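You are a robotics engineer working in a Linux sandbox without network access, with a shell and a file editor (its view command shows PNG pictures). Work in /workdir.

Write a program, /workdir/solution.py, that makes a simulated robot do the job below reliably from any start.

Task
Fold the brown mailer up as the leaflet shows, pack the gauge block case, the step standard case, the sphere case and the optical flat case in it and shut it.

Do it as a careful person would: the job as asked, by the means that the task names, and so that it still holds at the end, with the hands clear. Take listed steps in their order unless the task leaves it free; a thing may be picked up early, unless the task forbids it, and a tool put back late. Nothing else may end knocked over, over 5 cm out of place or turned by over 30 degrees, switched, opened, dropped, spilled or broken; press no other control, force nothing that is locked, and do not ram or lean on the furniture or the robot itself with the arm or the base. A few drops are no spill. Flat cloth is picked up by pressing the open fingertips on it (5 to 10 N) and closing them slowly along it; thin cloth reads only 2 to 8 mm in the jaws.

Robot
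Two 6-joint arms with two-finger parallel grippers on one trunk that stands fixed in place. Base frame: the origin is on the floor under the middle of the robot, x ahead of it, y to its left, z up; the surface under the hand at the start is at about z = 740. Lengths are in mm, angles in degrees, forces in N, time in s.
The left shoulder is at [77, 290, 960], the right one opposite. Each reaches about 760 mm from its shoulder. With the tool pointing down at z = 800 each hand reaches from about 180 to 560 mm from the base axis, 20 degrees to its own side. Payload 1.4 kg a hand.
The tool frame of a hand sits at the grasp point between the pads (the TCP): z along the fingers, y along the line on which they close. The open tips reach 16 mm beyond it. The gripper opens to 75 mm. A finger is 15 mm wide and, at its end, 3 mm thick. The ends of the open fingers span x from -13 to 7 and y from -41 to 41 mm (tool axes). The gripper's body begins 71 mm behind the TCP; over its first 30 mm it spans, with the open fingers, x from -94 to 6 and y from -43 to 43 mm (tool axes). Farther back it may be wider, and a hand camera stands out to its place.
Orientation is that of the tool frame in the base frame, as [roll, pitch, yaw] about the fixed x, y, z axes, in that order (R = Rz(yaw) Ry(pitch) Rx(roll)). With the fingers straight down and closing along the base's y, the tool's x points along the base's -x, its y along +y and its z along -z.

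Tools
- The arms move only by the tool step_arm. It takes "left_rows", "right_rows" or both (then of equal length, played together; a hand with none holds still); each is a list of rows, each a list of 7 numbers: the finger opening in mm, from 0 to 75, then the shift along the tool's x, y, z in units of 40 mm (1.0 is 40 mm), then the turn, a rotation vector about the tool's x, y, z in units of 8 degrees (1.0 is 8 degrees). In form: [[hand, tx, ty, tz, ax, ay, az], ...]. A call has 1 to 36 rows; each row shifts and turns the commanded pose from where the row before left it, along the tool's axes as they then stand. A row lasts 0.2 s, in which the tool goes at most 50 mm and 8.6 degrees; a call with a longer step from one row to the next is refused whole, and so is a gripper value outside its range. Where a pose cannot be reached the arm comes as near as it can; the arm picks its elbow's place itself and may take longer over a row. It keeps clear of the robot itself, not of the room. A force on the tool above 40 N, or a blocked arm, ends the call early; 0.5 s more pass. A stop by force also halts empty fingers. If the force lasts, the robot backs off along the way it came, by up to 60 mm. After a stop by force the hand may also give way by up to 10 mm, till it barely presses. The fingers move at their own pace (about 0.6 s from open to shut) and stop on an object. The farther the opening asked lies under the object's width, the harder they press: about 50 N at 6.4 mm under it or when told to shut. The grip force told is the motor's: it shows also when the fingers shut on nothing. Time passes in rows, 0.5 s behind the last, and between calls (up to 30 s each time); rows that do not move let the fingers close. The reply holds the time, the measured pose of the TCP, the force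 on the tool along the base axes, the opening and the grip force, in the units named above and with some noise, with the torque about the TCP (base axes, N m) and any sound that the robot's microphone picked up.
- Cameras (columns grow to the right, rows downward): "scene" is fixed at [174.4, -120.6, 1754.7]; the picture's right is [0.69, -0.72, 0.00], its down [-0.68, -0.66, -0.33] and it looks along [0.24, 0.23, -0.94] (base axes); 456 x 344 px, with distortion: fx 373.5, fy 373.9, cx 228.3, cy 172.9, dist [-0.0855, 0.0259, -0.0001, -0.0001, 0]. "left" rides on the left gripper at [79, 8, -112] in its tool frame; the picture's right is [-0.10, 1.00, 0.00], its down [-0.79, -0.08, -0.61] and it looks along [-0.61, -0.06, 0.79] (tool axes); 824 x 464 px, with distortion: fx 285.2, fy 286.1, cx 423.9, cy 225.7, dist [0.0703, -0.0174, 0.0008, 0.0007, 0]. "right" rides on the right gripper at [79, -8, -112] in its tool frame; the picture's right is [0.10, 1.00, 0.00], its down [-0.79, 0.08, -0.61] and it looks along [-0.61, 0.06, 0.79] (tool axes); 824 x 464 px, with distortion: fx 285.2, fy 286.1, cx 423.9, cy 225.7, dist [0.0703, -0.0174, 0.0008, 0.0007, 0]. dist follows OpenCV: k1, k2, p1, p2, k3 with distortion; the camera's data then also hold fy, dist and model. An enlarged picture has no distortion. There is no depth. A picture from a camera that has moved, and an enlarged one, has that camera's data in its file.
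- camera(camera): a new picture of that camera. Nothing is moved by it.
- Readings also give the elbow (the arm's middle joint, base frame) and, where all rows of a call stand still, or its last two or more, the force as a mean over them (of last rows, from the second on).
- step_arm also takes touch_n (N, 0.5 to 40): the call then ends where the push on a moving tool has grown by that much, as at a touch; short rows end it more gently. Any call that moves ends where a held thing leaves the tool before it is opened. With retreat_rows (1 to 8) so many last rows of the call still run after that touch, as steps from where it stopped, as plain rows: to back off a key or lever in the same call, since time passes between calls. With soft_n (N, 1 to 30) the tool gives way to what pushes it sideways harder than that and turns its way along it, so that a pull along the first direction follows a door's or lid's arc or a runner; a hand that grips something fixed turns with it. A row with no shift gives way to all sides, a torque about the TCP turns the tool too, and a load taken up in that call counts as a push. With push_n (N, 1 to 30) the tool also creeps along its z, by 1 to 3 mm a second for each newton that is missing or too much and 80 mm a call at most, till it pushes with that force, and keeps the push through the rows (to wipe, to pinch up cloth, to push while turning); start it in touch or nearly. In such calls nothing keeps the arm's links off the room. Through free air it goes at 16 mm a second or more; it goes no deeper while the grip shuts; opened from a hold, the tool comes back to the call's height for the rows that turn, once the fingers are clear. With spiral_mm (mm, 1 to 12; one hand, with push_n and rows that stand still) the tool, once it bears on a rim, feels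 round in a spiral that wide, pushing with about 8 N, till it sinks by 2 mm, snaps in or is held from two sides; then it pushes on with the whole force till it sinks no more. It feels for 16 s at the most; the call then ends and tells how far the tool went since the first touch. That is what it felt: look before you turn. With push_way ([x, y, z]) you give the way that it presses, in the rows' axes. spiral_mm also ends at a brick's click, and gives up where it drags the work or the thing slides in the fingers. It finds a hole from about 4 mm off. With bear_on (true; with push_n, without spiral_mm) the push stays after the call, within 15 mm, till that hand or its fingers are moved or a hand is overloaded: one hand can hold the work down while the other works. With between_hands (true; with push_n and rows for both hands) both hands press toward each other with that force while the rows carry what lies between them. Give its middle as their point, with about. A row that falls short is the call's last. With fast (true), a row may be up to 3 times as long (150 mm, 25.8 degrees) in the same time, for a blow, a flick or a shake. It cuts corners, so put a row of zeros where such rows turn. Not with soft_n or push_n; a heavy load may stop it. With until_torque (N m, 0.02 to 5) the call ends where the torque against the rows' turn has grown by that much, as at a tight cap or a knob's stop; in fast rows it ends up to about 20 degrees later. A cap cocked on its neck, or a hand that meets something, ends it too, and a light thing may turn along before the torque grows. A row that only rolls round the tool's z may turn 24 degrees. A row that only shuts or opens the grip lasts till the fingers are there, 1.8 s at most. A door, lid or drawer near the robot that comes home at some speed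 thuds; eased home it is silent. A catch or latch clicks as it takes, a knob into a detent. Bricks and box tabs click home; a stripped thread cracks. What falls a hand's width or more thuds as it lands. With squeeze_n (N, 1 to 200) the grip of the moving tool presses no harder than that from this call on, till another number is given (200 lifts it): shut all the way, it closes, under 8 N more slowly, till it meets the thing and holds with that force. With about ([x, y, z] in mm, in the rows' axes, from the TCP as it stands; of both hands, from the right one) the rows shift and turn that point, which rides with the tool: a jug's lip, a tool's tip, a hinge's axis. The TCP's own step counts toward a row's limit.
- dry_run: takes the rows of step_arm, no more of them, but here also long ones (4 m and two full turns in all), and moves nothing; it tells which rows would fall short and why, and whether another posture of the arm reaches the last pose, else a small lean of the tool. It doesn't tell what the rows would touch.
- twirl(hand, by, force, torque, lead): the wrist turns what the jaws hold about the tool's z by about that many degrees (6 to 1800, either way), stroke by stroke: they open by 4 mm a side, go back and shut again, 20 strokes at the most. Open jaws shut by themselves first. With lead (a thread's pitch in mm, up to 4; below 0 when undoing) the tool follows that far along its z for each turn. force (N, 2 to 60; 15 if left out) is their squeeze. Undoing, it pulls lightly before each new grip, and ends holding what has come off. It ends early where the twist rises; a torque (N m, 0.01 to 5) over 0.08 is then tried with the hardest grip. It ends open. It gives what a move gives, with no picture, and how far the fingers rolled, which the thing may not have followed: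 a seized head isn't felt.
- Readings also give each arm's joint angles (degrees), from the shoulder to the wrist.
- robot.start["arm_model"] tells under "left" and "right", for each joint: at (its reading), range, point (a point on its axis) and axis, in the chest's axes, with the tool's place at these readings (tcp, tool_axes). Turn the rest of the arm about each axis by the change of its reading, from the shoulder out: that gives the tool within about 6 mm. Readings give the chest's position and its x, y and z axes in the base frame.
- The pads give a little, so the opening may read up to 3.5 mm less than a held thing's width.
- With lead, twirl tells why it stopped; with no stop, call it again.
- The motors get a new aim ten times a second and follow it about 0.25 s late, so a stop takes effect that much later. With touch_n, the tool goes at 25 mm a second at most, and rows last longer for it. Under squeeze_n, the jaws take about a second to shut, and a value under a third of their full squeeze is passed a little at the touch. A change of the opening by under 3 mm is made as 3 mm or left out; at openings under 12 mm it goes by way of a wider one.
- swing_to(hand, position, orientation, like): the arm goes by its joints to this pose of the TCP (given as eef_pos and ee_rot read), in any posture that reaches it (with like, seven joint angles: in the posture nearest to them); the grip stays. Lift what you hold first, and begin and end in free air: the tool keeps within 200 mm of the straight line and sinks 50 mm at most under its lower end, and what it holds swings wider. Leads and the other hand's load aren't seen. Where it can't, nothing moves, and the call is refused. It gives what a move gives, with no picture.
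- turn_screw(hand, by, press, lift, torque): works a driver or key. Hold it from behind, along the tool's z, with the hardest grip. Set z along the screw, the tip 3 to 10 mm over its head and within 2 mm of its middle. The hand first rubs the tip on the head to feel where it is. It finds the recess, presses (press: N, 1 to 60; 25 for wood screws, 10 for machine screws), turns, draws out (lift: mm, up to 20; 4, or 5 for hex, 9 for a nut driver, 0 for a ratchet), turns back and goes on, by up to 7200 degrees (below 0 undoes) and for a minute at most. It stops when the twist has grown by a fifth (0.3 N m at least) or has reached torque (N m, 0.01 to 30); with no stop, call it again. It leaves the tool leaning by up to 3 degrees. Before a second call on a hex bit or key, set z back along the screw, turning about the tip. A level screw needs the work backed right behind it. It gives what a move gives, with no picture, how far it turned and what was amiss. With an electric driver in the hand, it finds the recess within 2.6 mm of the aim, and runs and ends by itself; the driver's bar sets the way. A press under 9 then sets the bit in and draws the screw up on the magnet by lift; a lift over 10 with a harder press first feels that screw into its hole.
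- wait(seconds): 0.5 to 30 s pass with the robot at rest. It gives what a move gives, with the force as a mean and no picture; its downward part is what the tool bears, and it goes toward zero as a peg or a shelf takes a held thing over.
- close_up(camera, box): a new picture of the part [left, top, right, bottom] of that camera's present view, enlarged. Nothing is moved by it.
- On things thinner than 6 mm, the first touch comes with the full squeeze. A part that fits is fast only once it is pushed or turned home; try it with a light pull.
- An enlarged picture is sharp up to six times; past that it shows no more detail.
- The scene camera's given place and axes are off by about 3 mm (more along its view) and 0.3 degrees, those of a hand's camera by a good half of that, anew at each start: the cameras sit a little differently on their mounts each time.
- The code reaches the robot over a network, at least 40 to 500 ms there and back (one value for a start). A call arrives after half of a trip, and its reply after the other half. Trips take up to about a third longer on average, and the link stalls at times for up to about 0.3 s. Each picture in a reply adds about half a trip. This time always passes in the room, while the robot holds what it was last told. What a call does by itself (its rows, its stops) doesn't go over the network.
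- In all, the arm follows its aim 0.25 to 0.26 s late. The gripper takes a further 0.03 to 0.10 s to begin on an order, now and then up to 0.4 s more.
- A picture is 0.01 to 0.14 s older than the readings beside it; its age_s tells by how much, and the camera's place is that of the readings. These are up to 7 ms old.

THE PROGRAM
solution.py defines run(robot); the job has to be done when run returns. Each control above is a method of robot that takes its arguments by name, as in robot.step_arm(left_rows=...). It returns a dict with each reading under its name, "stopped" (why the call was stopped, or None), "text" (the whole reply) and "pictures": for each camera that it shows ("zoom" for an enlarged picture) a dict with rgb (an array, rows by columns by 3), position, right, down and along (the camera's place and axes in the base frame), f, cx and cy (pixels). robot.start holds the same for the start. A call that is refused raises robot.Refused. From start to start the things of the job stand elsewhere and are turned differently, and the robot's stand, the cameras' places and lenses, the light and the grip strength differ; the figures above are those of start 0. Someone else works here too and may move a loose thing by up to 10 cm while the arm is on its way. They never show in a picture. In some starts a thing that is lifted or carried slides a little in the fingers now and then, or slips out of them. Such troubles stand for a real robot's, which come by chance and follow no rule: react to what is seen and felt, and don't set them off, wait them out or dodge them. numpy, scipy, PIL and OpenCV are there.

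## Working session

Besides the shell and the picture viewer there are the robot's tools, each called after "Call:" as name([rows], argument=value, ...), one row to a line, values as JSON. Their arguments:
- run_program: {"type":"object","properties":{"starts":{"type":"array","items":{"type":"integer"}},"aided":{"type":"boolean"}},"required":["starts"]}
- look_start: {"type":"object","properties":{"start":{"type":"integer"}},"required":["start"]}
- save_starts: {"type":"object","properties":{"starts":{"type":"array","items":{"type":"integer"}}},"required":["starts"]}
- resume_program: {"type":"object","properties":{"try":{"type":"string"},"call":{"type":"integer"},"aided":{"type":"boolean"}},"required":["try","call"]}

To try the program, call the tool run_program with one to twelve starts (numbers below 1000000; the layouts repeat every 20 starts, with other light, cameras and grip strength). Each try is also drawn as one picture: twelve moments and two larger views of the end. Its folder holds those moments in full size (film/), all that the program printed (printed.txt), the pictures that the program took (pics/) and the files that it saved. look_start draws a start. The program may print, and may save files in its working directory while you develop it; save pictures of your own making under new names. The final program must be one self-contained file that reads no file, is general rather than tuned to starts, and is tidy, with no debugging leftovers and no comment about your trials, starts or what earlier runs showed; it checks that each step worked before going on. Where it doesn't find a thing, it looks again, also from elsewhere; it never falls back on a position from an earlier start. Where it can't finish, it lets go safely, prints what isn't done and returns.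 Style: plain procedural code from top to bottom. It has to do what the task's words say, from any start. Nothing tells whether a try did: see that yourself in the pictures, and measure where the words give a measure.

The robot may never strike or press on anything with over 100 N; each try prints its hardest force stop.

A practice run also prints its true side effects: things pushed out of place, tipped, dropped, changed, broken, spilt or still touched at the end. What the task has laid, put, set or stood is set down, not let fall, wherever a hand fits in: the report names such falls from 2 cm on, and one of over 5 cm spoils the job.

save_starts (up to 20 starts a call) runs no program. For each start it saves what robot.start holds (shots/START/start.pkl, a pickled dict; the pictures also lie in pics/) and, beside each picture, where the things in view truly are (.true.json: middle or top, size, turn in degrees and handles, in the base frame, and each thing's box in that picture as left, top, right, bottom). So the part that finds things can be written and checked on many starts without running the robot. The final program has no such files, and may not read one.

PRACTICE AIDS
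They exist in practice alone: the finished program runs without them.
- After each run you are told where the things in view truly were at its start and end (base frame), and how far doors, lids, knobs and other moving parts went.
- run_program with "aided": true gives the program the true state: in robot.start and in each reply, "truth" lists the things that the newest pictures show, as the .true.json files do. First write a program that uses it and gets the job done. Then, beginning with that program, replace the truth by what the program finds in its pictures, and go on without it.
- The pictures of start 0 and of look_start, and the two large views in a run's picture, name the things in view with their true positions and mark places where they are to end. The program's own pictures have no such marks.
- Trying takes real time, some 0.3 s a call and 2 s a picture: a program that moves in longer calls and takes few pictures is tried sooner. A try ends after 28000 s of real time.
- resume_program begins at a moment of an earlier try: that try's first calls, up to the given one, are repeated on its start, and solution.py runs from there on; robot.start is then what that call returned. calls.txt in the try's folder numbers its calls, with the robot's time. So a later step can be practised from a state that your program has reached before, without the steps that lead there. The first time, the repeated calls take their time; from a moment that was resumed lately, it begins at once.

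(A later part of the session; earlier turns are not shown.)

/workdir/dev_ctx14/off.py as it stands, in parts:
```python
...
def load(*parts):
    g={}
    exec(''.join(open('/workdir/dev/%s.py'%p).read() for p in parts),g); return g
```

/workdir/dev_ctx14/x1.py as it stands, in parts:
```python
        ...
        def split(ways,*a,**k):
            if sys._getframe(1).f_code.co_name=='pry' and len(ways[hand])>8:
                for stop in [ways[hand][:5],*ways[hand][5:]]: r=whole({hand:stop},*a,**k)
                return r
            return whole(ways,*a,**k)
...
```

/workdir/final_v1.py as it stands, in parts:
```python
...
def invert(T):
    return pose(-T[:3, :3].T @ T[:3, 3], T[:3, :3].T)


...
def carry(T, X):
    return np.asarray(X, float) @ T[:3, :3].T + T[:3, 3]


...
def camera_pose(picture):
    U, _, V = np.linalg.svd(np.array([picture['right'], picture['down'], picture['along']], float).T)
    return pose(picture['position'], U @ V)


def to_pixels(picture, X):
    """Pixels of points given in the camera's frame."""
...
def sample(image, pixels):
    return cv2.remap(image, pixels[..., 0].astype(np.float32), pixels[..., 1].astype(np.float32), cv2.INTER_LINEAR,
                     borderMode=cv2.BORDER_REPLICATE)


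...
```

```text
truly, parts that move: brown mailer left inner wall turns from 90 (shut) to 0 (open) degrees: 0 at the start, -9.4 to 109.2 on the way, 91.7 at the end; brown mailer left wall top turns from 90 (shut) to 0 (open) degrees: 0 at the start, -0.2 to 103.6 on the way, 88 at the end; brown mailer left front ear turns from 90 (shut) to 0 (open) degrees: -0 at the start, -9.8 to 149.4 on the way, 89.5 at the end; brown mailer left outer wall turns from 90 (shut) to 0 (open) degrees: -0 at the start, -0 to 90.4 on the way, 89.5 at the end; brown mailer left back ear turns from 90 (shut) to 0 (open) degrees: 0 at the start, -10.4 to 152.4 on the way, 89.5 at the end; brown mailer front wall turns from 90 (shut) to 0 (open) degrees: 0 at the start, 0 to 138.4 on the way, 89.2 at the end; brown mailer right front ear turns from 90 (shut) to 0 (open) degrees: -0 at the start, -7.5 to 150.3 on the way, 89.5 at the end; brown mailer back wall turns from 90 (shut) to 0 (open) degrees: -0 at the start, -0 to 139.5 on the way, 91.2 at the end
The mailer is folded, packed and shut.

start 111: the program ran to its end; ended at 1657 s after 809 calls; force stops 0; side effects: none; picture: runs/090_start111/film.png
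truly, at the start (base frame, mm): brown mailer middle [325.0, 10.0, 741.0], turned -111.0 degrees; gauge block case middle [376.0, 284.0, 750.0], turned 68.0 degrees; brown mailer inside top [329.0, 9.0, 743.0], turned -111.0 degrees; step standard case middle [340.0, 383.0, 749.0], turned -162.0 degrees; sphere case middle [507.0, -243.0, 752.0], turned 152.0 degrees; optical flat case middle [337.0, -289.0, 749.0], turned -121.0 degrees; brown mailer left front ear middle [288.0, 141.0, 741.0], turned to -0.0 degrees (shut 90.0, open 0.0); brown mailer left outer wall middle [367.0, 120.0, 741.0], turned to -0.0 degrees (shut 90.0, open 0.0); brown mailer right wall top middle [272.0, -130.0, 741.0], turned to 0.0 degrees (shut 90.0, open 0.0); brown mailer right outer wall middle [284.0, -99.0, 741.0], turned to -0.0 degrees (shut 90.0, open 0.0); brown mailer left wall top middle [378.0, 151.0, 741.0], turned to 0.0 degrees (shut 90.0, open 0.0); brown mailer right back ear middle [363.0, -120.0, 741.0], turned to 0.0 degrees (shut 90.0, open 0.0); brown mailer right inner wall middle [261.0, -159.0, 741.0], turned to 0.0 degrees (shut 90.0, open 0.0); brown mailer front wall middle [248.0, 40.0, 741.0], turned to 0.0 degrees (shut 90.0, open 0.0); brown mailer left inner wall middle [390.0, 180.0, 741.0], turned to 0.0 degrees (shut 90.0, open 0.0); brown mailer right front ear middle [211.0, -62.0, 741.0], turned to -0.0 degrees (shut 90.0, open 0.0)
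truly, at the end (base frame, mm): brown mailer left wall top middle [401.0, 76.0, 800.0], turned to 85.2 degrees (shut 90.0, open 0.0); brown mailer right wall top middle [400.0, -95.0, 800.0], turned to 83.3 degrees (shut 90.0, open 0.0); brown mailer left outer wall middle [401.0, 79.0, 771.0], turned to 89.6 degrees (shut 90.0, open 0.0); brown mailer right outer wall middle [399.0, -98.0, 771.0], turned to 89.6 degrees (shut 90.0, open 0.0); brown mailer left lid wing middle [402.0, 67.0, 776.0], turned to 89.8 degrees (shut 90.0, open 0.0); brown mailer left inner wall middle [401.0, 72.0, 772.0], turned to 94.3 degrees (shut 90.0, open 0.0); brown mailer right lid wing middle [400.0, -86.0, 776.0], turned to 91.7 degrees (shut 90.0, open 0.0); brown mailer right inner wall middle [400.0, -91.0, 772.0], turned to 96.0 degrees (shut 90.0, open 0.0); brown mailer lid middle [401.0, -10.0, 797.0], turned to 91.5 degrees (shut 90.0, open 0.0); brown mailer front wall middle [346.0, -9.0, 770.0], turned to 89.3 degrees (shut 90.0, open 0.0); brown mailer tuck flap middle [349.0, -9.0, 769.0], turned to 88.1 degrees (shut 90.0, open 0.0); brown mailer back wall middle [454.0, -10.0, 771.0], turned to 91.1 degrees (shut 90.0, open 0.0); red stop ring middle [395.0, -470.0, 750.0], turned -90.0 degrees; probe hood middle [485.0, -470.0, 772.0], turned -90.0 degrees; leaflet middle [743.0, 5.0, 873.0], turned -90.0 degrees
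truly, parts that move: brown mailer left front ear turns from 90 (shut) to 0 (open) degrees: -0 at the start, -9 to 149.9 on the way, 89.5 at the end; brown mailer left outer wall turns from 90 (shut) to 0 (open) degrees: -0 at the start, -0 to 90.4 on the way, 89.6 at the end; brown mailer right wall top turns from 90 (shut) to 0 (open) degrees: 0 at the start, -0.2 to 102.1 on the way, 83.3 at the end; brown mailer right outer wall turns from 90 (shut) to 0 (open) degrees: -0 at the start, -0 to 90.8 on the way, 89.6 at the end; brown mailer left wall top turns from 90 (shut) to 0 (open) degrees: 0 at the start, -0.2 to 103.5 on the way, 85.2 at the end; brown mailer right back ear turns from 90 (shut) to 0 (open) degrees: 0 at the start, -1.1 to 147.9 on the way, 89.5 at the end; brown mailer right inner wall turns from 90 (shut) to 0 (open) degrees: 0 at the start, -1.9 to 110.3 on the way, 96 at the end; brown mailer front wall turns from 90 (shut) to 0 (open) degrees: 0 at the start, 0 to 138.1 on the way, 89.3 at the end
The mailer is folded, packed and shut.
```

```bash
cd /workdir && md5sum solution.py final_v1.py && ls runs/090_start100 runs/090_start100/film && ls runs/090_start100/pics | grep png | tail -40 | tr '\n' ' '; sed -n '1,3p;700,704p' runs/090_start100/calls.txt | cut -c1-160; cat dev/tile.py
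```

```text
e165ebbaf08fcb1799eb0610aa746b13  solution.py
e165ebbaf08fcb1799eb0610aa746b13  final_v1.py
runs/090_start100:
calls.txt
film
film.png
pics
printed.txt
solution.py

runs/090_start100/film:
00_0s.png
01_47s.png
02_87s.png
03_145s.png
04_231s.png
05_411s.png
06_567s.png
07_788s.png
08_972s.png
09_1198s.png
10_1399s.png
11_1667s.png
660_left.png 665_right.png 668_left.png 682_left.png 683_right.png 685_right.png 694_left.png 697_right.png 712_left.png 713_right.png 715_left.png 722_right.png 730_left.png 731_right.png 733_left.png 734_right.png 736_left.png 737_right.png 740_left.png 741_right.png 743_left.png 751_right.png 754_left.png 767_left.png 768_right.png 770_right.png 778_left.png 781_right.png 796_left.png 797_right.png 832_left.png 833_right.png 865_left.png 866_right.png 868_left.png 892_left.png 893_right.png 895_right.png 941_left.png 942_right.png 1 2.0 s step_arm
2 2.2 s camera
3 2.6 s camera
700 1358.3 s step_arm
701 1360.5 s step_arm
702 1361.5 s step_arm
703 1362.6 s step_arm
704 1364.2 s step_arm
import sys,cv2,numpy as np
# tile.py out cols scale gamma files...
out,cols,sc,g=sys.argv[1],int(sys.argv[2]),float(sys.argv[3]),float(sys.argv[4])
ims=[]
for f in sys.argv[5:]:
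    im=cv2.imread(f); im=(255*(im/255.)**g).astype(np.uint8)
    im=cv2.resize(im,None,fx=sc,fy=sc,interpolation=cv2.INTER_AREA if sc<1 else cv2.INTER_CUBIC)
    cv2.putText(im,f.split('/')[-1][:-4],(3,12),0,0.45,(0,255,255),1); ims.append(im)
H=max(i.shape[0] for i in ims); W=max(i.shape[1] for i in ims)
rows=(len(ims)+cols-1)//cols
o=np.zeros((H*rows,W*cols,3),np.uint8)
for k,i in enumerate(ims): o[(k//cols)*H:(k//cols)*H+i.shape[0],(k%cols)*W:(k%cols)*W+i.shape[1]]=i
cv2.imwrite(out,o)
```

View /workdir/runs/090_start100/film.png

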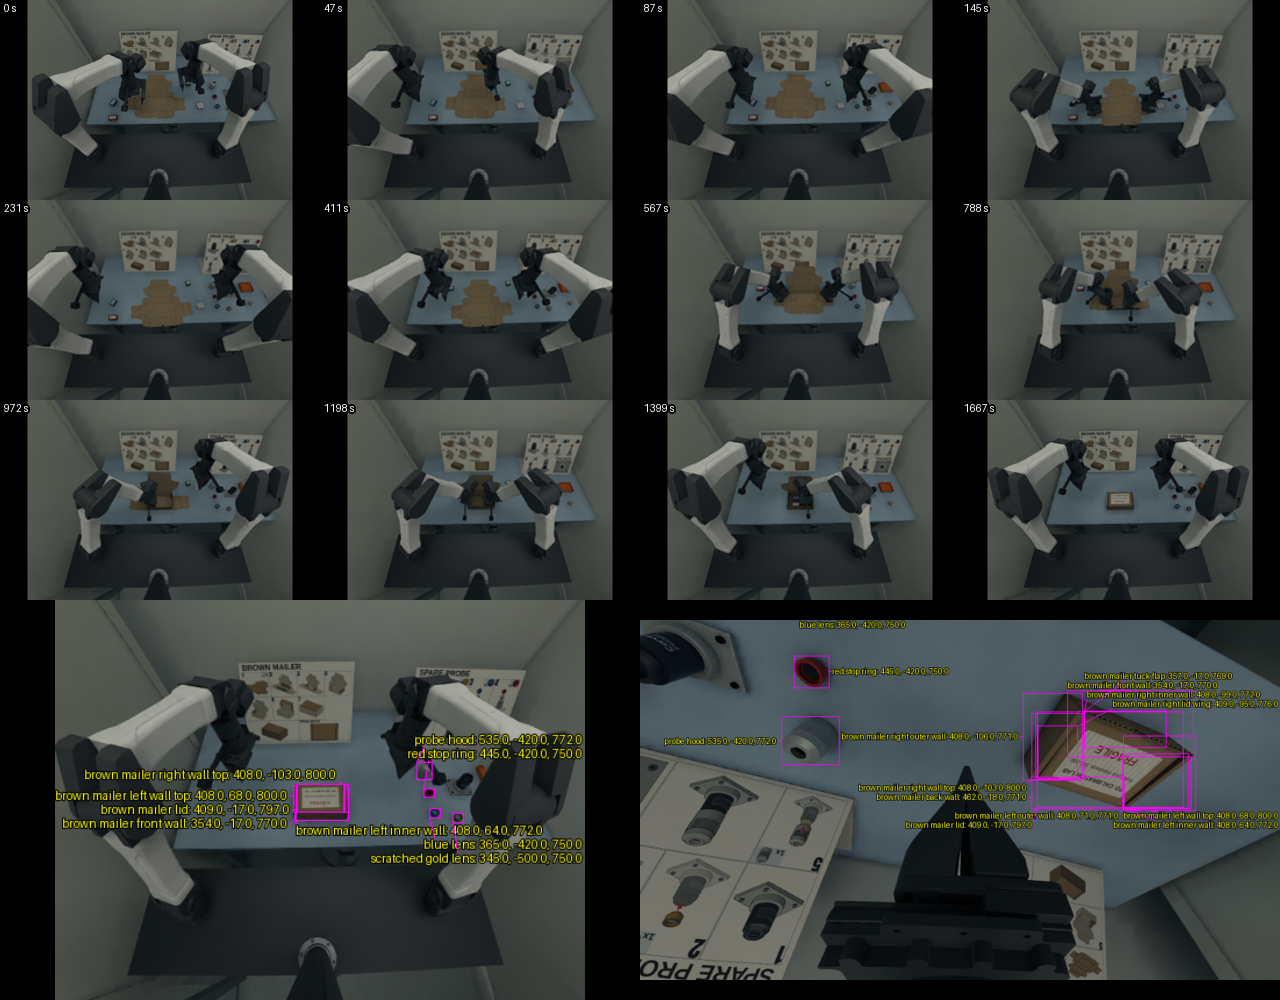

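```bash
cd /workdir && cat > /tmp/inside.py <<'E'
import sys,glob,os,json,cv2,numpy as np
sys.path.insert(0,'/workdir')
import final_v1 as S
def crop(f,half=95,size=300):
    p=json.load(open(f[:-4]+'.json')); im=cv2.imread(f); C=S.camera_pose(p)
    c=S.to_pixels(p,S.carry(S.invert(C),np.array([405,-8,770.])))
    g=np.stack(np.meshgrid(np.linspace(-half*1.15,half*1.15,size),np.linspace(-half,half,int(size/1.15))),-1)+c
    o=S.sample(im,g); return (255*(o/max(o.max(),1))**0.6).astype(np.uint8)
rows=[]
for run in sorted(glob.glob('/workdir/runs/%s_start*'%sys.argv[1])):
    F=sorted(glob.glob(run+'/pics/*.png'),key=lambda f:int(os.path.basename(f).split('_')[0]))
    n=lambda f:int(os.path.basename(f).split('_')[0])
    pairs=[(a,b) for a,b in zip(F,F[1:]) if n(b)==n(a)+1 and a.endswith('left.png') and b.endswith('right.png')]
    a,b=pairs[-int(sys.argv[2])]
    o=np.hstack([crop(a),crop(b)]); cv2.putText(o,run.split('_')[-1]+' #%d'%n(a),(3,16),0,0.55,(0,255,255),2); rows.append(o)
while len(rows)%3: rows.append(rows[0]*0)
cv2.imwrite(sys.argv[3],np.vstack([np.hstack(rows[i:i+3]) for i in range(0,len(rows),3)]))
E
python3 /tmp/inside.py 090 3 pics/in.png && python3 /tmp/inside.py 090 1 pics/end.png && echo ok
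```

```text
ok
```

View /workdir/pics/in.png

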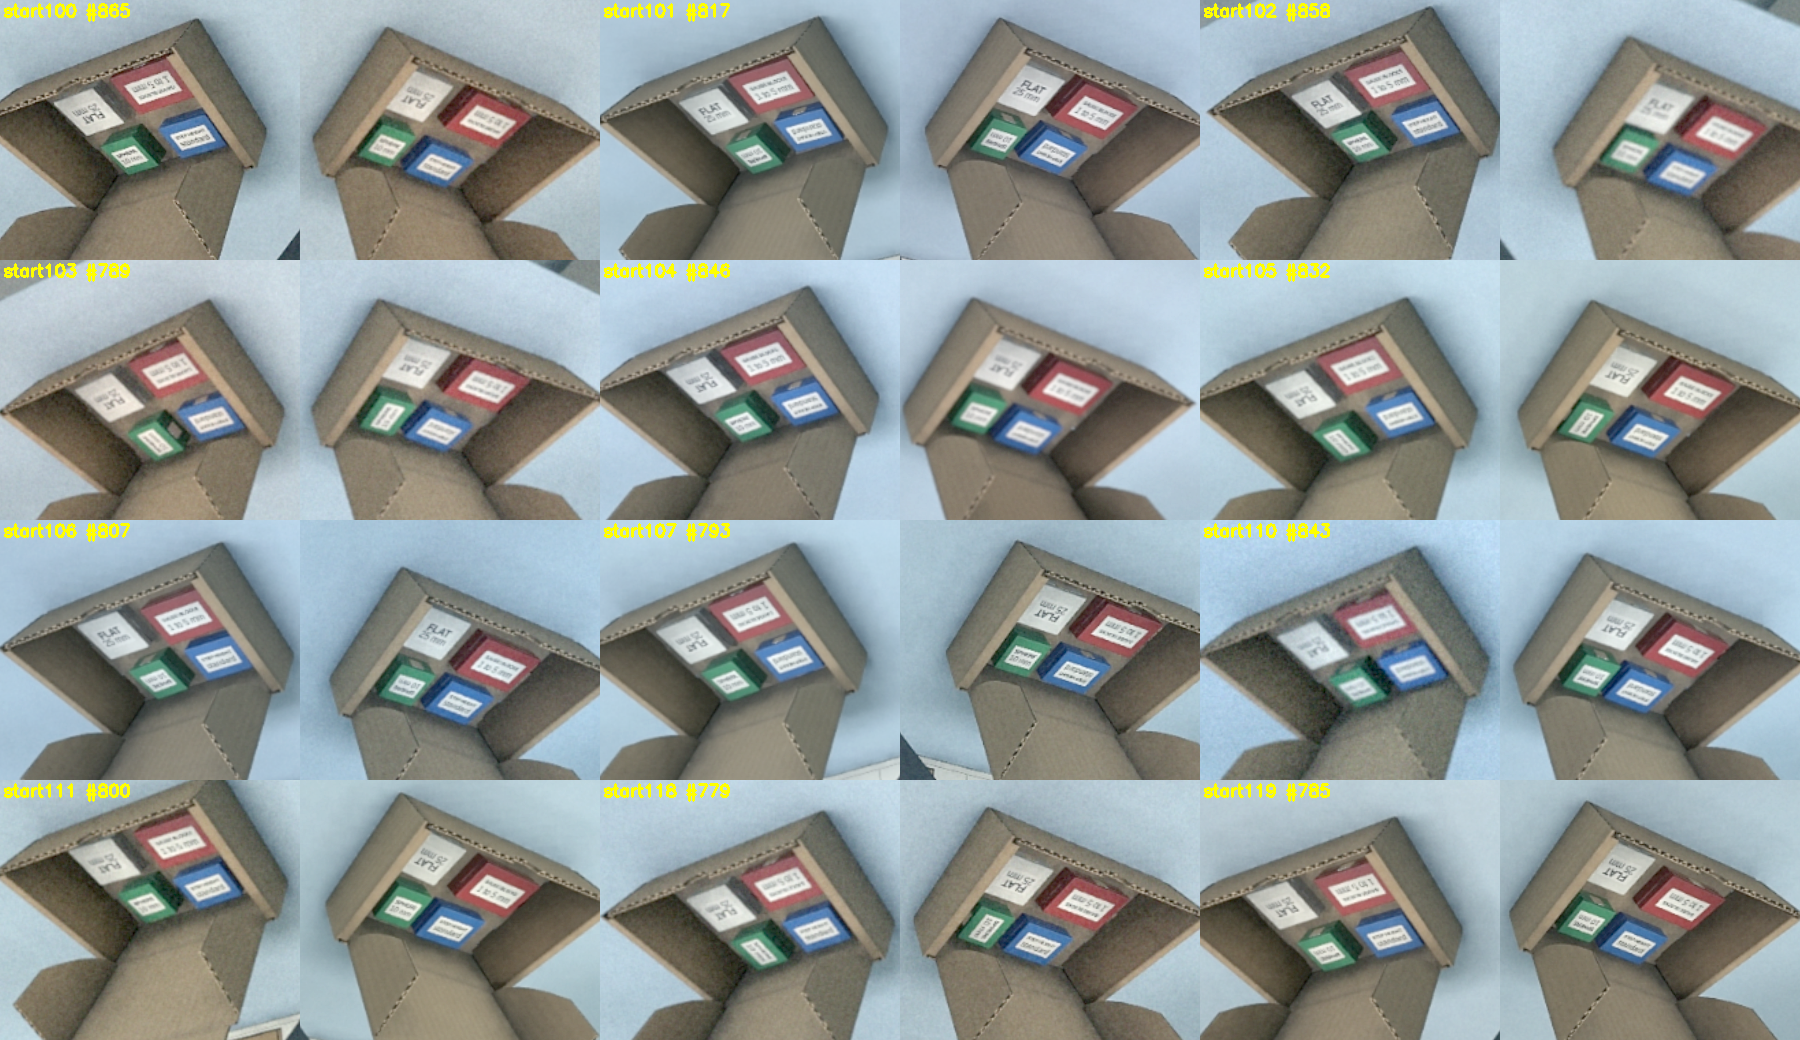

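View /workdir/pics/end.png

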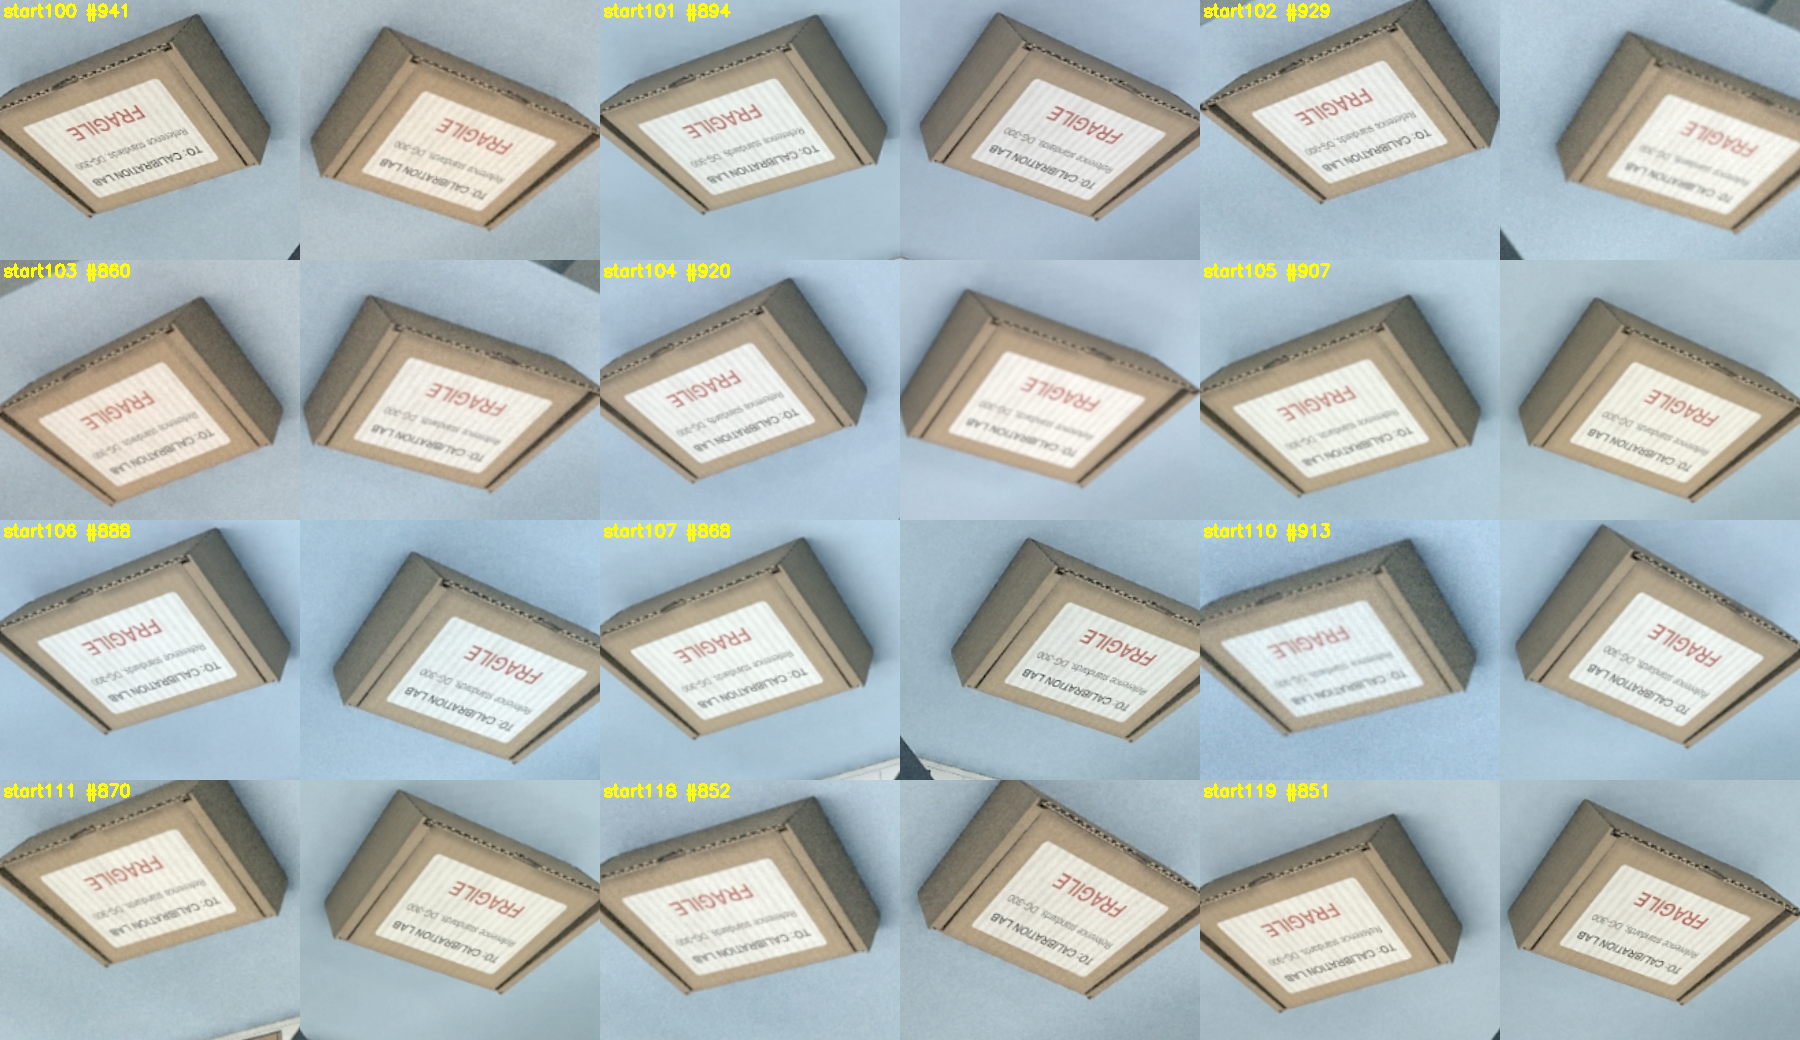

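Call:
run_program(starts=[108,109,112,113,114,115,116,117,123,131,134,137], aided=false)

```text
start 108: the program ran to its end; ended at 1761 s after 839 calls; force stops 0; side effects: none; picture: runs/091_start108/film.png
truly, at the start (base frame, mm): brown mailer middle [328.0, 13.0, 741.0], turned -88.0 degrees; gauge block case middle [274.0, 300.0, 750.0], turned -75.0 degrees; brown mailer inside top [332.0, 13.0, 743.0], turned -88.0 degrees; step standard case middle [441.0, 192.0, 749.0], turned 39.0 degrees; sphere case middle [314.0, -247.0, 752.0], turned -170.0 degrees; optical flat case middle [588.0, -173.0, 749.0], turned -3.0 degrees; brown mailer left inner wall middle [323.0, 194.0, 741.0], turned to 0.0 degrees (shut 90.0, open 0.0); brown mailer left wall top middle [324.0, 162.0, 741.0], turned to 0.0 degrees (shut 90.0, open 0.0); brown mailer left outer wall middle [325.0, 130.0, 741.0], turned to -0.0 degrees (shut 90.0, open 0.0); brown mailer left back ear middle [407.0, 123.0, 741.0], turned to 0.0 degrees (shut 90.0, open 0.0); brown mailer left front ear middle [244.0, 119.0, 741.0], turned to -0.0 degrees (shut 90.0, open 0.0); brown mailer right wall top middle [332.0, -137.0, 741.0], turned to 0.0 degrees (shut 90.0, open 0.0); brown mailer right inner wall middle [333.0, -169.0, 741.0], turned to 0.0 degrees (shut 90.0, open 0.0); brown mailer right outer wall middle [332.0, -105.0, 741.0], turned to -0.0 degrees (shut 90.0, open 0.0); brown mailer right front ear middle [250.0, -98.0, 741.0], turned to -0.0 degrees (shut 90.0, open 0.0); brown mailer left lid wing middle [491.0, 115.0, 741.0], turned to 0.0 degrees (shut 90.0, open 0.0)
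truly, at the end (base frame, mm): brown mailer right wall top middle [400.0, -97.0, 800.0], turned to 87.8 degrees (shut 90.0, open 0.0); brown mailer left wall top middle [408.0, 73.0, 800.0], turned to 84.0 degrees (shut 90.0, open 0.0); brown mailer right outer wall middle [400.0, -101.0, 771.0], turned to 89.6 degrees (shut 90.0, open 0.0); brown mailer left outer wall middle [408.0, 76.0, 771.0], turned to 89.5 degrees (shut 90.0, open 0.0); brown mailer right lid wing middle [401.0, -89.0, 776.0], turned to 91.7 degrees (shut 90.0, open 0.0); brown mailer right inner wall middle [400.0, -94.0, 771.0], turned to 92.4 degrees (shut 90.0, open 0.0); brown mailer left lid wing middle [408.0, 64.0, 776.0], turned to 91.2 degrees (shut 90.0, open 0.0); brown mailer left inner wall middle [408.0, 69.0, 772.0], turned to 95.3 degrees (shut 90.0, open 0.0); brown mailer lid middle [404.0, -12.0, 797.0], turned to 91.3 degrees (shut 90.0, open 0.0); brown mailer front wall middle [350.0, -10.0, 770.0], turned to 89.2 degrees (shut 90.0, open 0.0); brown mailer tuck flap middle [353.0, -10.0, 769.0], turned to 88.2 degrees (shut 90.0, open 0.0); brown mailer back wall middle [457.0, -15.0, 771.0], turned to 91.2 degrees (shut 90.0, open 0.0); red stop ring middle [395.0, -470.0, 750.0], turned -90.0 degrees; probe hood middle [485.0, -470.0, 772.0], turned -90.0 degrees; leaflet middle [746.0, 10.0, 873.0], turned -90.0 degrees
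truly, parts that move: brown mailer left inner wall turns from 90 (shut) to 0 (open) degrees: 0 at the start, 0 to 106.2 on the way, 95.3 at the end; brown mailer left wall top turns from 90 (shut) to 0 (open) degrees: 0 at the start, -0.2 to 106.3 on the way, 84 at the end; brown mailer left outer wall turns from 90 (shut) to 0 (open) degrees: -0 at the start, -0.1 to 90.4 on the way, 89.5 at the end; brown mailer left back ear turns from 90 (shut) to 0 (open) degrees: 0 at the start, -11 to 144.1 on the way, 89.5 at the end; brown mailer left front ear turns from 90 (shut) to 0 (open) degrees: -0 at the start, -9.4 to 146.6 on the way, 89.5 at the end; brown mailer right wall top turns from 90 (shut) to 0 (open) degrees: 0 at the start, -0.2 to 104.5 on the way, 87.8 at the end; brown mailer right inner wall turns from 90 (shut) to 0 (open) degrees: 0 at the start, -3.8 to 111.6 on the way, 92.4 at the end; brown mailer right outer wall turns from 90 (shut) to 0 (open) degrees: -0 at the start, -0 to 90.8 on the way, 89.6 at the end
The mailer is folded, packed and shut.

start 109: the program ran to its end; ended at 1509 s after 851 calls; force stops 0; side effects: none; picture: runs/091_start109/film.png
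truly, at the start (base frame, mm): brown mailer middle [457.0, 136.0, 741.0], turned -85.0 degrees; gauge block case middle [460.0, 476.0, 750.0], turned -59.0 degrees; brown mailer inside top [461.0, 137.0, 743.0], turned -85.0 degrees; step standard case middle [346.0, 323.0, 749.0], turned -115.0 degrees; sphere case middle [537.0, -274.0, 752.0], turned -94.0 degrees; optical flat case middle [463.0, -247.0, 749.0], turned -160.0 degrees; scratched gold lens middle [395.0, -450.0, 750.0], turned -90.0 degrees; blue lens middle [415.0, -370.0, 750.0], turned -90.0 degrees; red stop ring middle [495.0, -370.0, 750.0], turned -90.0 degrees; brown mailer left front ear middle [366.0, 238.0, 741.0], turned to -0.0 degrees (shut 90.0, open 0.0); probe hood middle [585.0, -370.0, 772.0], turned -90.0 degrees; brown mailer front wall middle [374.0, 129.0, 741.0], turned to 0.0 degrees (shut 90.0, open 0.0); brown mailer left outer wall middle [447.0, 253.0, 741.0], turned to -0.0 degrees (shut 90.0, open 0.0); brown mailer left wall top middle [444.0, 286.0, 741.0], turned to 0.0 degrees (shut 90.0, open 0.0); brown mailer left inner wall middle [441.0, 317.0, 741.0], turned to 0.0 degrees (shut 90.0, open 0.0); scrap tray middle [575.0, -650.0, 752.0], turned -90.0 degrees
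truly, at the end (base frame, mm): brown mailer left wall top middle [403.0, 80.0, 799.0], turned to 92.0 degrees (shut 90.0, open 0.0); brown mailer right wall top middle [401.0, -90.0, 800.0], turned to 80.9 degrees (shut 90.0, open 0.0); brown mailer left outer wall middle [403.0, 84.0, 771.0], turned to 89.5 degrees (shut 90.0, open 0.0); brown mailer left lid wing middle [404.0, 71.0, 776.0], turned to 93.1 degrees (shut 90.0, open 0.0); brown mailer left inner wall middle [403.0, 77.0, 771.0], turned to 87.3 degrees (shut 90.0, open 0.0); brown mailer right outer wall middle [401.0, -93.0, 771.0], turned to 89.6 degrees (shut 90.0, open 0.0); brown mailer right lid wing middle [402.0, -81.0, 776.0], turned to 91.9 degrees (shut 90.0, open 0.0); brown mailer right inner wall middle [401.0, -86.0, 772.0], turned to 98.3 degrees (shut 90.0, open 0.0); blue lens middle [415.0, -370.0, 750.0], turned -90.0 degrees; brown mailer lid middle [402.0, -5.0, 797.0], turned to 91.2 degrees (shut 90.0, open 0.0); red stop ring middle [495.0, -370.0, 750.0], turned -90.0 degrees; brown mailer front wall middle [348.0, -4.0, 770.0], turned to 89.1 degrees (shut 90.0, open 0.0); brown mailer tuck flap middle [351.0, -4.0, 769.0], turned to 88.3 degrees (shut 90.0, open 0.0); brown mailer back wall middle [455.0, -6.0, 771.0], turned to 91.3 degrees (shut 90.0, open 0.0); probe hood middle [585.0, -370.0, 772.0], turned -90.0 degrees; scratched gold lens middle [395.0, -450.0, 750.0], turned -90.0 degrees
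truly, parts that move: brown mailer left front ear turns from 90 (shut) to 0 (open) degrees: -0 at the start, -9.3 to 151.6 on the way, 89.5 at the end; brown mailer front wall turns from 90 (shut) to 0 (open) degrees: 0 at the start, 0 to 138.1 on the way, 89.1 at the end; brown mailer left outer wall turns from 90 (shut) to 0 (open) degrees: -0 at the start, -0.1 to 90.4 on the way, 89.5 at the end; brown mailer left wall top turns from 90 (shut) to 0 (open) degrees: 0 at the start, -0.5 to 104.3 on the way, 92 at the end; brown mailer left inner wall turns from 90 (shut) to 0 (open) degrees: 0 at the start, -8.4 to 110.6 on the way, 87.3 at the end; brown mailer left back ear turns from 90 (shut) to 0 (open) degrees: 0 at the start, -10.9 to 152.4 on the way, 89.5 at the end; brown mailer back wall turns from 90 (shut) to 0 (open) degrees: -0 at the start, -0.2 to 140 on the way, 91.3 at the end; brown mailer left lid wing turns from 90 (shut) to 0 (open) degrees: 0 at the start, -0.9 to 158.5 on the way, 93.1 at the end
The mailer is folded, packed and shut.

start 112: the program ran to its end; ended at 1489 s after 779 calls; force stops 0; side effects: none; picture: runs/091_start112/film.png
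truly, at the start (base frame, mm): brown mailer middle [326.0, -17.0, 741.0], turned -67.0 degrees; gauge block case middle [500.0, 249.0, 750.0], turned 48.0 degrees; brown mailer inside top [330.0, -15.0, 743.0], turned -67.0 degrees; step standard case middle [277.0, 364.0, 749.0], turned 145.0 degrees; sphere case middle [554.0, -237.0, 752.0], turned -16.0 degrees; optical flat case middle [434.0, -262.0, 749.0], turned 52.0 degrees; scratched gold lens middle [295.0, -550.0, 750.0], turned -90.0 degrees; blue lens middle [315.0, -470.0, 750.0], turned -90.0 degrees; red stop ring middle [395.0, -470.0, 750.0], turned -90.0 degrees; probe hood middle [485.0, -470.0, 772.0], turned -90.0 degrees; brown mailer left wall top middle [268.0, 121.0, 741.0], turned to 0.0 degrees (shut 90.0, open 0.0); brown mailer left outer wall middle [281.0, 92.0, 741.0], turned to -0.0 degrees (shut 90.0, open 0.0); brown mailer left back ear middle [360.0, 115.0, 741.0], turned to 0.0 degrees (shut 90.0, open 0.0); brown mailer left inner wall middle [256.0, 151.0, 741.0], turned to 0.0 degrees (shut 90.0, open 0.0); brown mailer left front ear middle [209.0, 52.0, 741.0], turned to -0.0 degrees (shut 90.0, open 0.0); brown mailer left lid wing middle [441.0, 137.0, 741.0], turned to 0.0 degrees (shut 90.0, open 0.0)
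truly, at the end (base frame, mm): brown mailer left wall top middle [417.0, 71.0, 800.0], turned to 82.9 degrees (shut 90.0, open 0.0); brown mailer right wall top middle [415.0, -99.0, 800.0], turned to 80.5 degrees (shut 90.0, open 0.0); brown mailer left outer wall middle [417.0, 75.0, 771.0], turned to 89.6 degrees (shut 90.0, open 0.0); brown mailer right outer wall middle [415.0, -102.0, 771.0], turned to 89.6 degrees (shut 90.0, open 0.0); brown mailer left lid wing middle [418.0, 63.0, 776.0], turned to 90.7 degrees (shut 90.0, open 0.0); brown mailer left inner wall middle [417.0, 68.0, 772.0], turned to 96.4 degrees (shut 90.0, open 0.0); brown mailer right lid wing middle [416.0, -91.0, 776.0], turned to 89.0 degrees (shut 90.0, open 0.0); brown mailer right inner wall middle [415.0, -95.0, 772.0], turned to 98.7 degrees (shut 90.0, open 0.0); brown mailer lid middle [416.0, -14.0, 797.0], turned to 91.4 degrees (shut 90.0, open 0.0); brown mailer front wall middle [362.0, -13.0, 770.0], turned to 89.3 degrees (shut 90.0, open 0.0); brown mailer tuck flap middle [365.0, -13.0, 769.0], turned to 88.1 degrees (shut 90.0, open 0.0); brown mailer back wall middle [469.0, -15.0, 771.0], turned to 91.1 degrees (shut 90.0, open 0.0); probe hood middle [485.0, -470.0, 772.0], turned -90.0 degrees; red stop ring middle [395.0, -470.0, 750.0], turned -90.0 degrees; blue lens middle [315.0, -470.0, 750.0], turned -90.0 degrees; scratched gold lens middle [295.0, -550.0, 750.0], turned -90.0 degrees
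truly, parts that move: brown mailer left wall top turns from 90 (shut) to 0 (open) degrees: 0 at the start, -0.2 to 107.2 on the way, 82.9 at the end; brown mailer left outer wall turns from 90 (shut) to 0 (open) degrees: -0 at the start, -0 to 90.4 on the way, 89.6 at the end; brown mailer left back ear turns from 90 (shut) to 0 (open) degrees: 0 at the start, -11.5 to 151.5 on the way, 89.5 at the end; brown mailer left inner wall turns from 90 (shut) to 0 (open) degrees: 0 at the start, -0.7 to 110.4 on the way, 96.4 at the end; brown mailer left front ear turns from 90 (shut) to 0 (open) degrees: -0 at the start, -9.4 to 148.3 on the way, 89.5 at the end; brown mailer left lid wing turns from 90 (shut) to 0 (open) degrees: 0 at the start, -1.5 to 152.2 on the way, 90.7 at the end; brown mailer right inner wall turns from 90 (shut) to 0 (open) degrees: 0 at the start, -8.9 to 110.5 on the way, 98.7 at the end; brown mailer right front ear turns from 90 (shut) to 0 (open) degrees: -0 at the start, -6.6 to 147.3 on the way, 89.5 at the end
The mailer is folded, packed and shut.

start 113: the program ran to its end; ended at 1570 s after 846 calls; force stops 0; side effects: none; picture: runs/091_start113/film.png
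truly, at the start (base frame, mm): brown mailer middle [435.0, 138.0, 741.0], turned -97.0 degrees; gauge block case middle [660.0, 283.0, 750.0], turned 143.0 degrees; brown mailer inside top [439.0, 137.0, 743.0], turned -97.0 degrees; step standard case middle [594.0, 370.0, 749.0], turned 40.0 degrees; sphere case middle [527.0, -215.0, 752.0], turned 65.0 degrees; optical flat case middle [548.0, -144.0, 749.0], turned -16.0 degrees; scratched gold lens middle [395.0, -450.0, 750.0], turned -90.0 degrees; blue lens middle [415.0, -370.0, 750.0], turned -90.0 degrees; brown mailer front wall middle [353.0, 148.0, 741.0], turned to 0.0 degrees (shut 90.0, open 0.0); brown mailer left front ear middle [367.0, 256.0, 741.0], turned to -0.0 degrees (shut 90.0, open 0.0); brown mailer right front ear middle [340.0, 40.0, 741.0], turned to -0.0 degrees (shut 90.0, open 0.0); red stop ring middle [495.0, -370.0, 750.0], turned -90.0 degrees; brown mailer left outer wall middle [449.0, 254.0, 741.0], turned to -0.0 degrees (shut 90.0, open 0.0); brown mailer left wall top middle [453.0, 286.0, 741.0], turned to 0.0 degrees (shut 90.0, open 0.0); brown mailer right outer wall middle [420.0, 21.0, 741.0], turned to -0.0 degrees (shut 90.0, open 0.0); brown mailer left inner wall middle [457.0, 318.0, 741.0], turned to 0.0 degrees (shut 90.0, open 0.0)
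truly, at the end (base frame, mm): brown mailer right wall top middle [430.0, -90.0, 800.0], turned to 82.0 degrees (shut 90.0, open 0.0); brown mailer left wall top middle [427.0, 81.0, 800.0], turned to 83.3 degrees (shut 90.0, open 0.0); brown mailer right outer wall middle [431.0, -93.0, 771.0], turned to 89.6 degrees (shut 90.0, open 0.0); brown mailer left outer wall middle [426.0, 84.0, 771.0], turned to 89.6 degrees (shut 90.0, open 0.0); brown mailer right lid wing middle [431.0, -81.0, 776.0], turned to 90.0 degrees (shut 90.0, open 0.0); brown mailer right inner wall middle [430.0, -86.0, 772.0], turned to 97.2 degrees (shut 90.0, open 0.0); brown mailer left lid wing middle [427.0, 73.0, 776.0], turned to 90.0 degrees (shut 90.0, open 0.0); brown mailer left inner wall middle [427.0, 77.0, 772.0], turned to 96.2 degrees (shut 90.0, open 0.0); blue lens middle [415.0, -370.0, 750.0], turned -90.0 degrees; brown mailer lid middle [429.0, -4.0, 797.0], turned to 91.4 degrees (shut 90.0, open 0.0); red stop ring middle [495.0, -370.0, 750.0], turned -90.0 degrees; brown mailer front wall middle [374.0, -6.0, 770.0], turned to 89.2 degrees (shut 90.0, open 0.0); brown mailer tuck flap middle [377.0, -6.0, 769.0], turned to 88.2 degrees (shut 90.0, open 0.0); brown mailer back wall middle [482.0, -3.0, 771.0], turned to 91.2 degrees (shut 90.0, open 0.0); probe hood middle [585.0, -370.0, 772.0], turned -90.0 degrees; scratched gold lens middle [395.0, -450.0, 750.0], turned -90.0 degrees
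truly, parts that move: brown mailer front wall turns from 90 (shut) to 0 (open) degrees: 0 at the start, 0 to 138.3 on the way, 89.2 at the end; brown mailer left front ear turns from 90 (shut) to 0 (open) degrees: -0 at the start, -10.4 to 146.7 on the way, 89.5 at the end; brown mailer right front ear turns from 90 (shut) to 0 (open) degrees: -0 at the start, -7.2 to 153.9 on the way, 89.5 at the end; brown mailer left outer wall turns from 90 (shut) to 0 (open) degrees: -0 at the start, -0.1 to 90.4 on the way, 89.6 at the end; brown mailer left wall top turns from 90 (shut) to 0 (open) degrees: 0 at the start, -0.2 to 106.7 on the way, 83.3 at the end; brown mailer right outer wall turns from 90 (shut) to 0 (open) degrees: -0 at the start, -0.1 to 91.1 on the way, 89.6 at the end; brown mailer left inner wall turns from 90 (shut) to 0 (open) degrees: 0 at the start, -3 to 110.8 on the way, 96.2 at the end; brown mailer left back ear turns from 90 (shut) to 0 (open) degrees: 0 at the start, -11.2 to 150.4 on the way, 89.5 at the end
The mailer is folded, packed and shut.

start 114: the program ran to its end; ended at 1531 s after 841 calls; force stops 0; side effects: none; picture: runs/091_start114/film.png
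truly, at the start (base frame, mm): brown mailer middle [460.0, 93.0, 741.0], turned -114.0 degrees; gauge block case middle [487.0, 339.0, 750.0], turned -145.0 degrees; brown mailer inside top [464.0, 91.0, 743.0], turned -114.0 degrees; step standard case middle [396.0, 322.0, 749.0], turned 56.0 degrees; sphere case middle [484.0, -133.0, 752.0], turned -13.0 degrees; optical flat case middle [408.0, -203.0, 749.0], turned -7.0 degrees; blue lens middle [415.0, -420.0, 750.0], turned -90.0 degrees; scratched gold lens middle [395.0, -500.0, 750.0], turned -90.0 degrees; brown mailer left front ear middle [430.0, 225.0, 741.0], turned to -0.0 degrees (shut 90.0, open 0.0); brown mailer front wall middle [385.0, 127.0, 741.0], turned to 0.0 degrees (shut 90.0, open 0.0); red stop ring middle [495.0, -420.0, 750.0], turned -90.0 degrees; brown mailer left outer wall middle [508.0, 200.0, 741.0], turned to -0.0 degrees (shut 90.0, open 0.0); brown mailer left wall top middle [522.0, 229.0, 741.0], turned to 0.0 degrees (shut 90.0, open 0.0); brown mailer right front ear middle [341.0, 27.0, 741.0], turned to -0.0 degrees (shut 90.0, open 0.0); brown mailer left inner wall middle [535.0, 258.0, 741.0], turned to 0.0 degrees (shut 90.0, open 0.0); probe hood middle [585.0, -420.0, 772.0], turned -90.0 degrees
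truly, at the end (base frame, mm): brown mailer right wall top middle [419.0, -99.0, 800.0], turned to 83.8 degrees (shut 90.0, open 0.0); brown mailer left wall top middle [413.0, 71.0, 800.0], turned to 82.6 degrees (shut 90.0, open 0.0); brown mailer right outer wall middle [419.0, -102.0, 771.0], turned to 89.5 degrees (shut 90.0, open 0.0); brown mailer left outer wall middle [413.0, 75.0, 771.0], turned to 89.6 degrees (shut 90.0, open 0.0); brown mailer left lid wing middle [414.0, 64.0, 776.0], turned to 89.0 degrees (shut 90.0, open 0.0); brown mailer right inner wall middle [419.0, -95.0, 772.0], turned to 95.5 degrees (shut 90.0, open 0.0); brown mailer right lid wing middle [419.0, -90.0, 776.0], turned to 93.4 degrees (shut 90.0, open 0.0); brown mailer left inner wall middle [413.0, 68.0, 772.0], turned to 96.6 degrees (shut 90.0, open 0.0); brown mailer lid middle [416.0, -14.0, 797.0], turned to 91.3 degrees (shut 90.0, open 0.0); blue lens middle [415.0, -420.0, 750.0], turned -90.0 degrees; brown mailer front wall middle [362.0, -16.0, 770.0], turned to 89.2 degrees (shut 90.0, open 0.0); brown mailer tuck flap middle [365.0, -16.0, 769.0], turned to 88.3 degrees (shut 90.0, open 0.0); red stop ring middle [495.0, -420.0, 750.0], turned -90.0 degrees; brown mailer back wall middle [469.0, -12.0, 771.0], turned to 91.2 degrees (shut 90.0, open 0.0); probe hood middle [585.0, -420.0, 772.0], turned -90.0 degrees; scratched gold lens middle [395.0, -500.0, 750.0], turned -90.0 degrees
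truly, parts that move: brown mailer left front ear turns from 90 (shut) to 0 (open) degrees: -0 at the start, -9.5 to 147.8 on the way, 89.5 at the end; brown mailer front wall turns from 90 (shut) to 0 (open) degrees: 0 at the start, -1 to 138.3 on the way, 89.2 at the end; brown mailer left outer wall turns from 90 (shut) to 0 (open) degrees: -0 at the start, -0.3 to 90.4 on the way, 89.6 at the end; brown mailer left wall top turns from 90 (shut) to 0 (open) degrees: 0 at the start, -0.2 to 103.8 on the way, 82.6 at the end; brown mailer right front ear turns from 90 (shut) to 0 (open) degrees: -0 at the start, -7 to 151.1 on the way, 89.5 at the end; brown mailer left inner wall turns from 90 (shut) to 0 (open) degrees: 0 at the start, -8 to 111 on the way, 96.6 at the end; brown mailer right inner wall turns from 90 (shut) to 0 (open) degrees: 0 at the start, -6.4 to 109.8 on the way, 95.5 at the end; brown mailer right wall top turns from 90 (shut) to 0 (open) degrees: 0 at the start, -0.3 to 106.6 on the way, 83.8 at the end
The mailer is folded, packed and shut.

start 115: the program ran to its end; ended at 1303 s after 746 calls; force stops 0; side effects: none; picture: runs/091_start115/film.png
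truly, at the start (base frame, mm): brown mailer middle [411.0, 53.0, 741.0], turned -100.0 degrees; gauge block case middle [491.0, 397.0, 750.0], turned 151.0 degrees; brown mailer inside top [415.0, 52.0, 743.0], turned -100.0 degrees; step standard case middle [605.0, 333.0, 749.0], turned -104.0 degrees; sphere case middle [564.0, -347.0, 752.0], turned 48.0 degrees; optical flat case middle [535.0, -230.0, 749.0], turned 142.0 degrees; scratched gold lens middle [395.0, -500.0, 750.0], turned -90.0 degrees; brown mailer left front ear middle [350.0, 174.0, 741.0], turned to -0.0 degrees (shut 90.0, open 0.0); brown mailer left outer wall middle [432.0, 168.0, 741.0], turned to -0.0 degrees (shut 90.0, open 0.0); brown mailer left wall top middle [437.0, 200.0, 741.0], turned to 0.0 degrees (shut 90.0, open 0.0); blue lens middle [415.0, -420.0, 750.0], turned -90.0 degrees; brown mailer left inner wall middle [443.0, 232.0, 741.0], turned to 0.0 degrees (shut 90.0, open 0.0); brown mailer front wall middle [329.0, 67.0, 741.0], turned to 0.0 degrees (shut 90.0, open 0.0); red stop ring middle [495.0, -420.0, 750.0], turned -90.0 degrees; brown mailer left back ear middle [510.0, 145.0, 741.0], turned to 0.0 degrees (shut 90.0, open 0.0); brown mailer back wall middle [493.0, 38.0, 741.0], turned to -0.0 degrees (shut 90.0, open 0.0)
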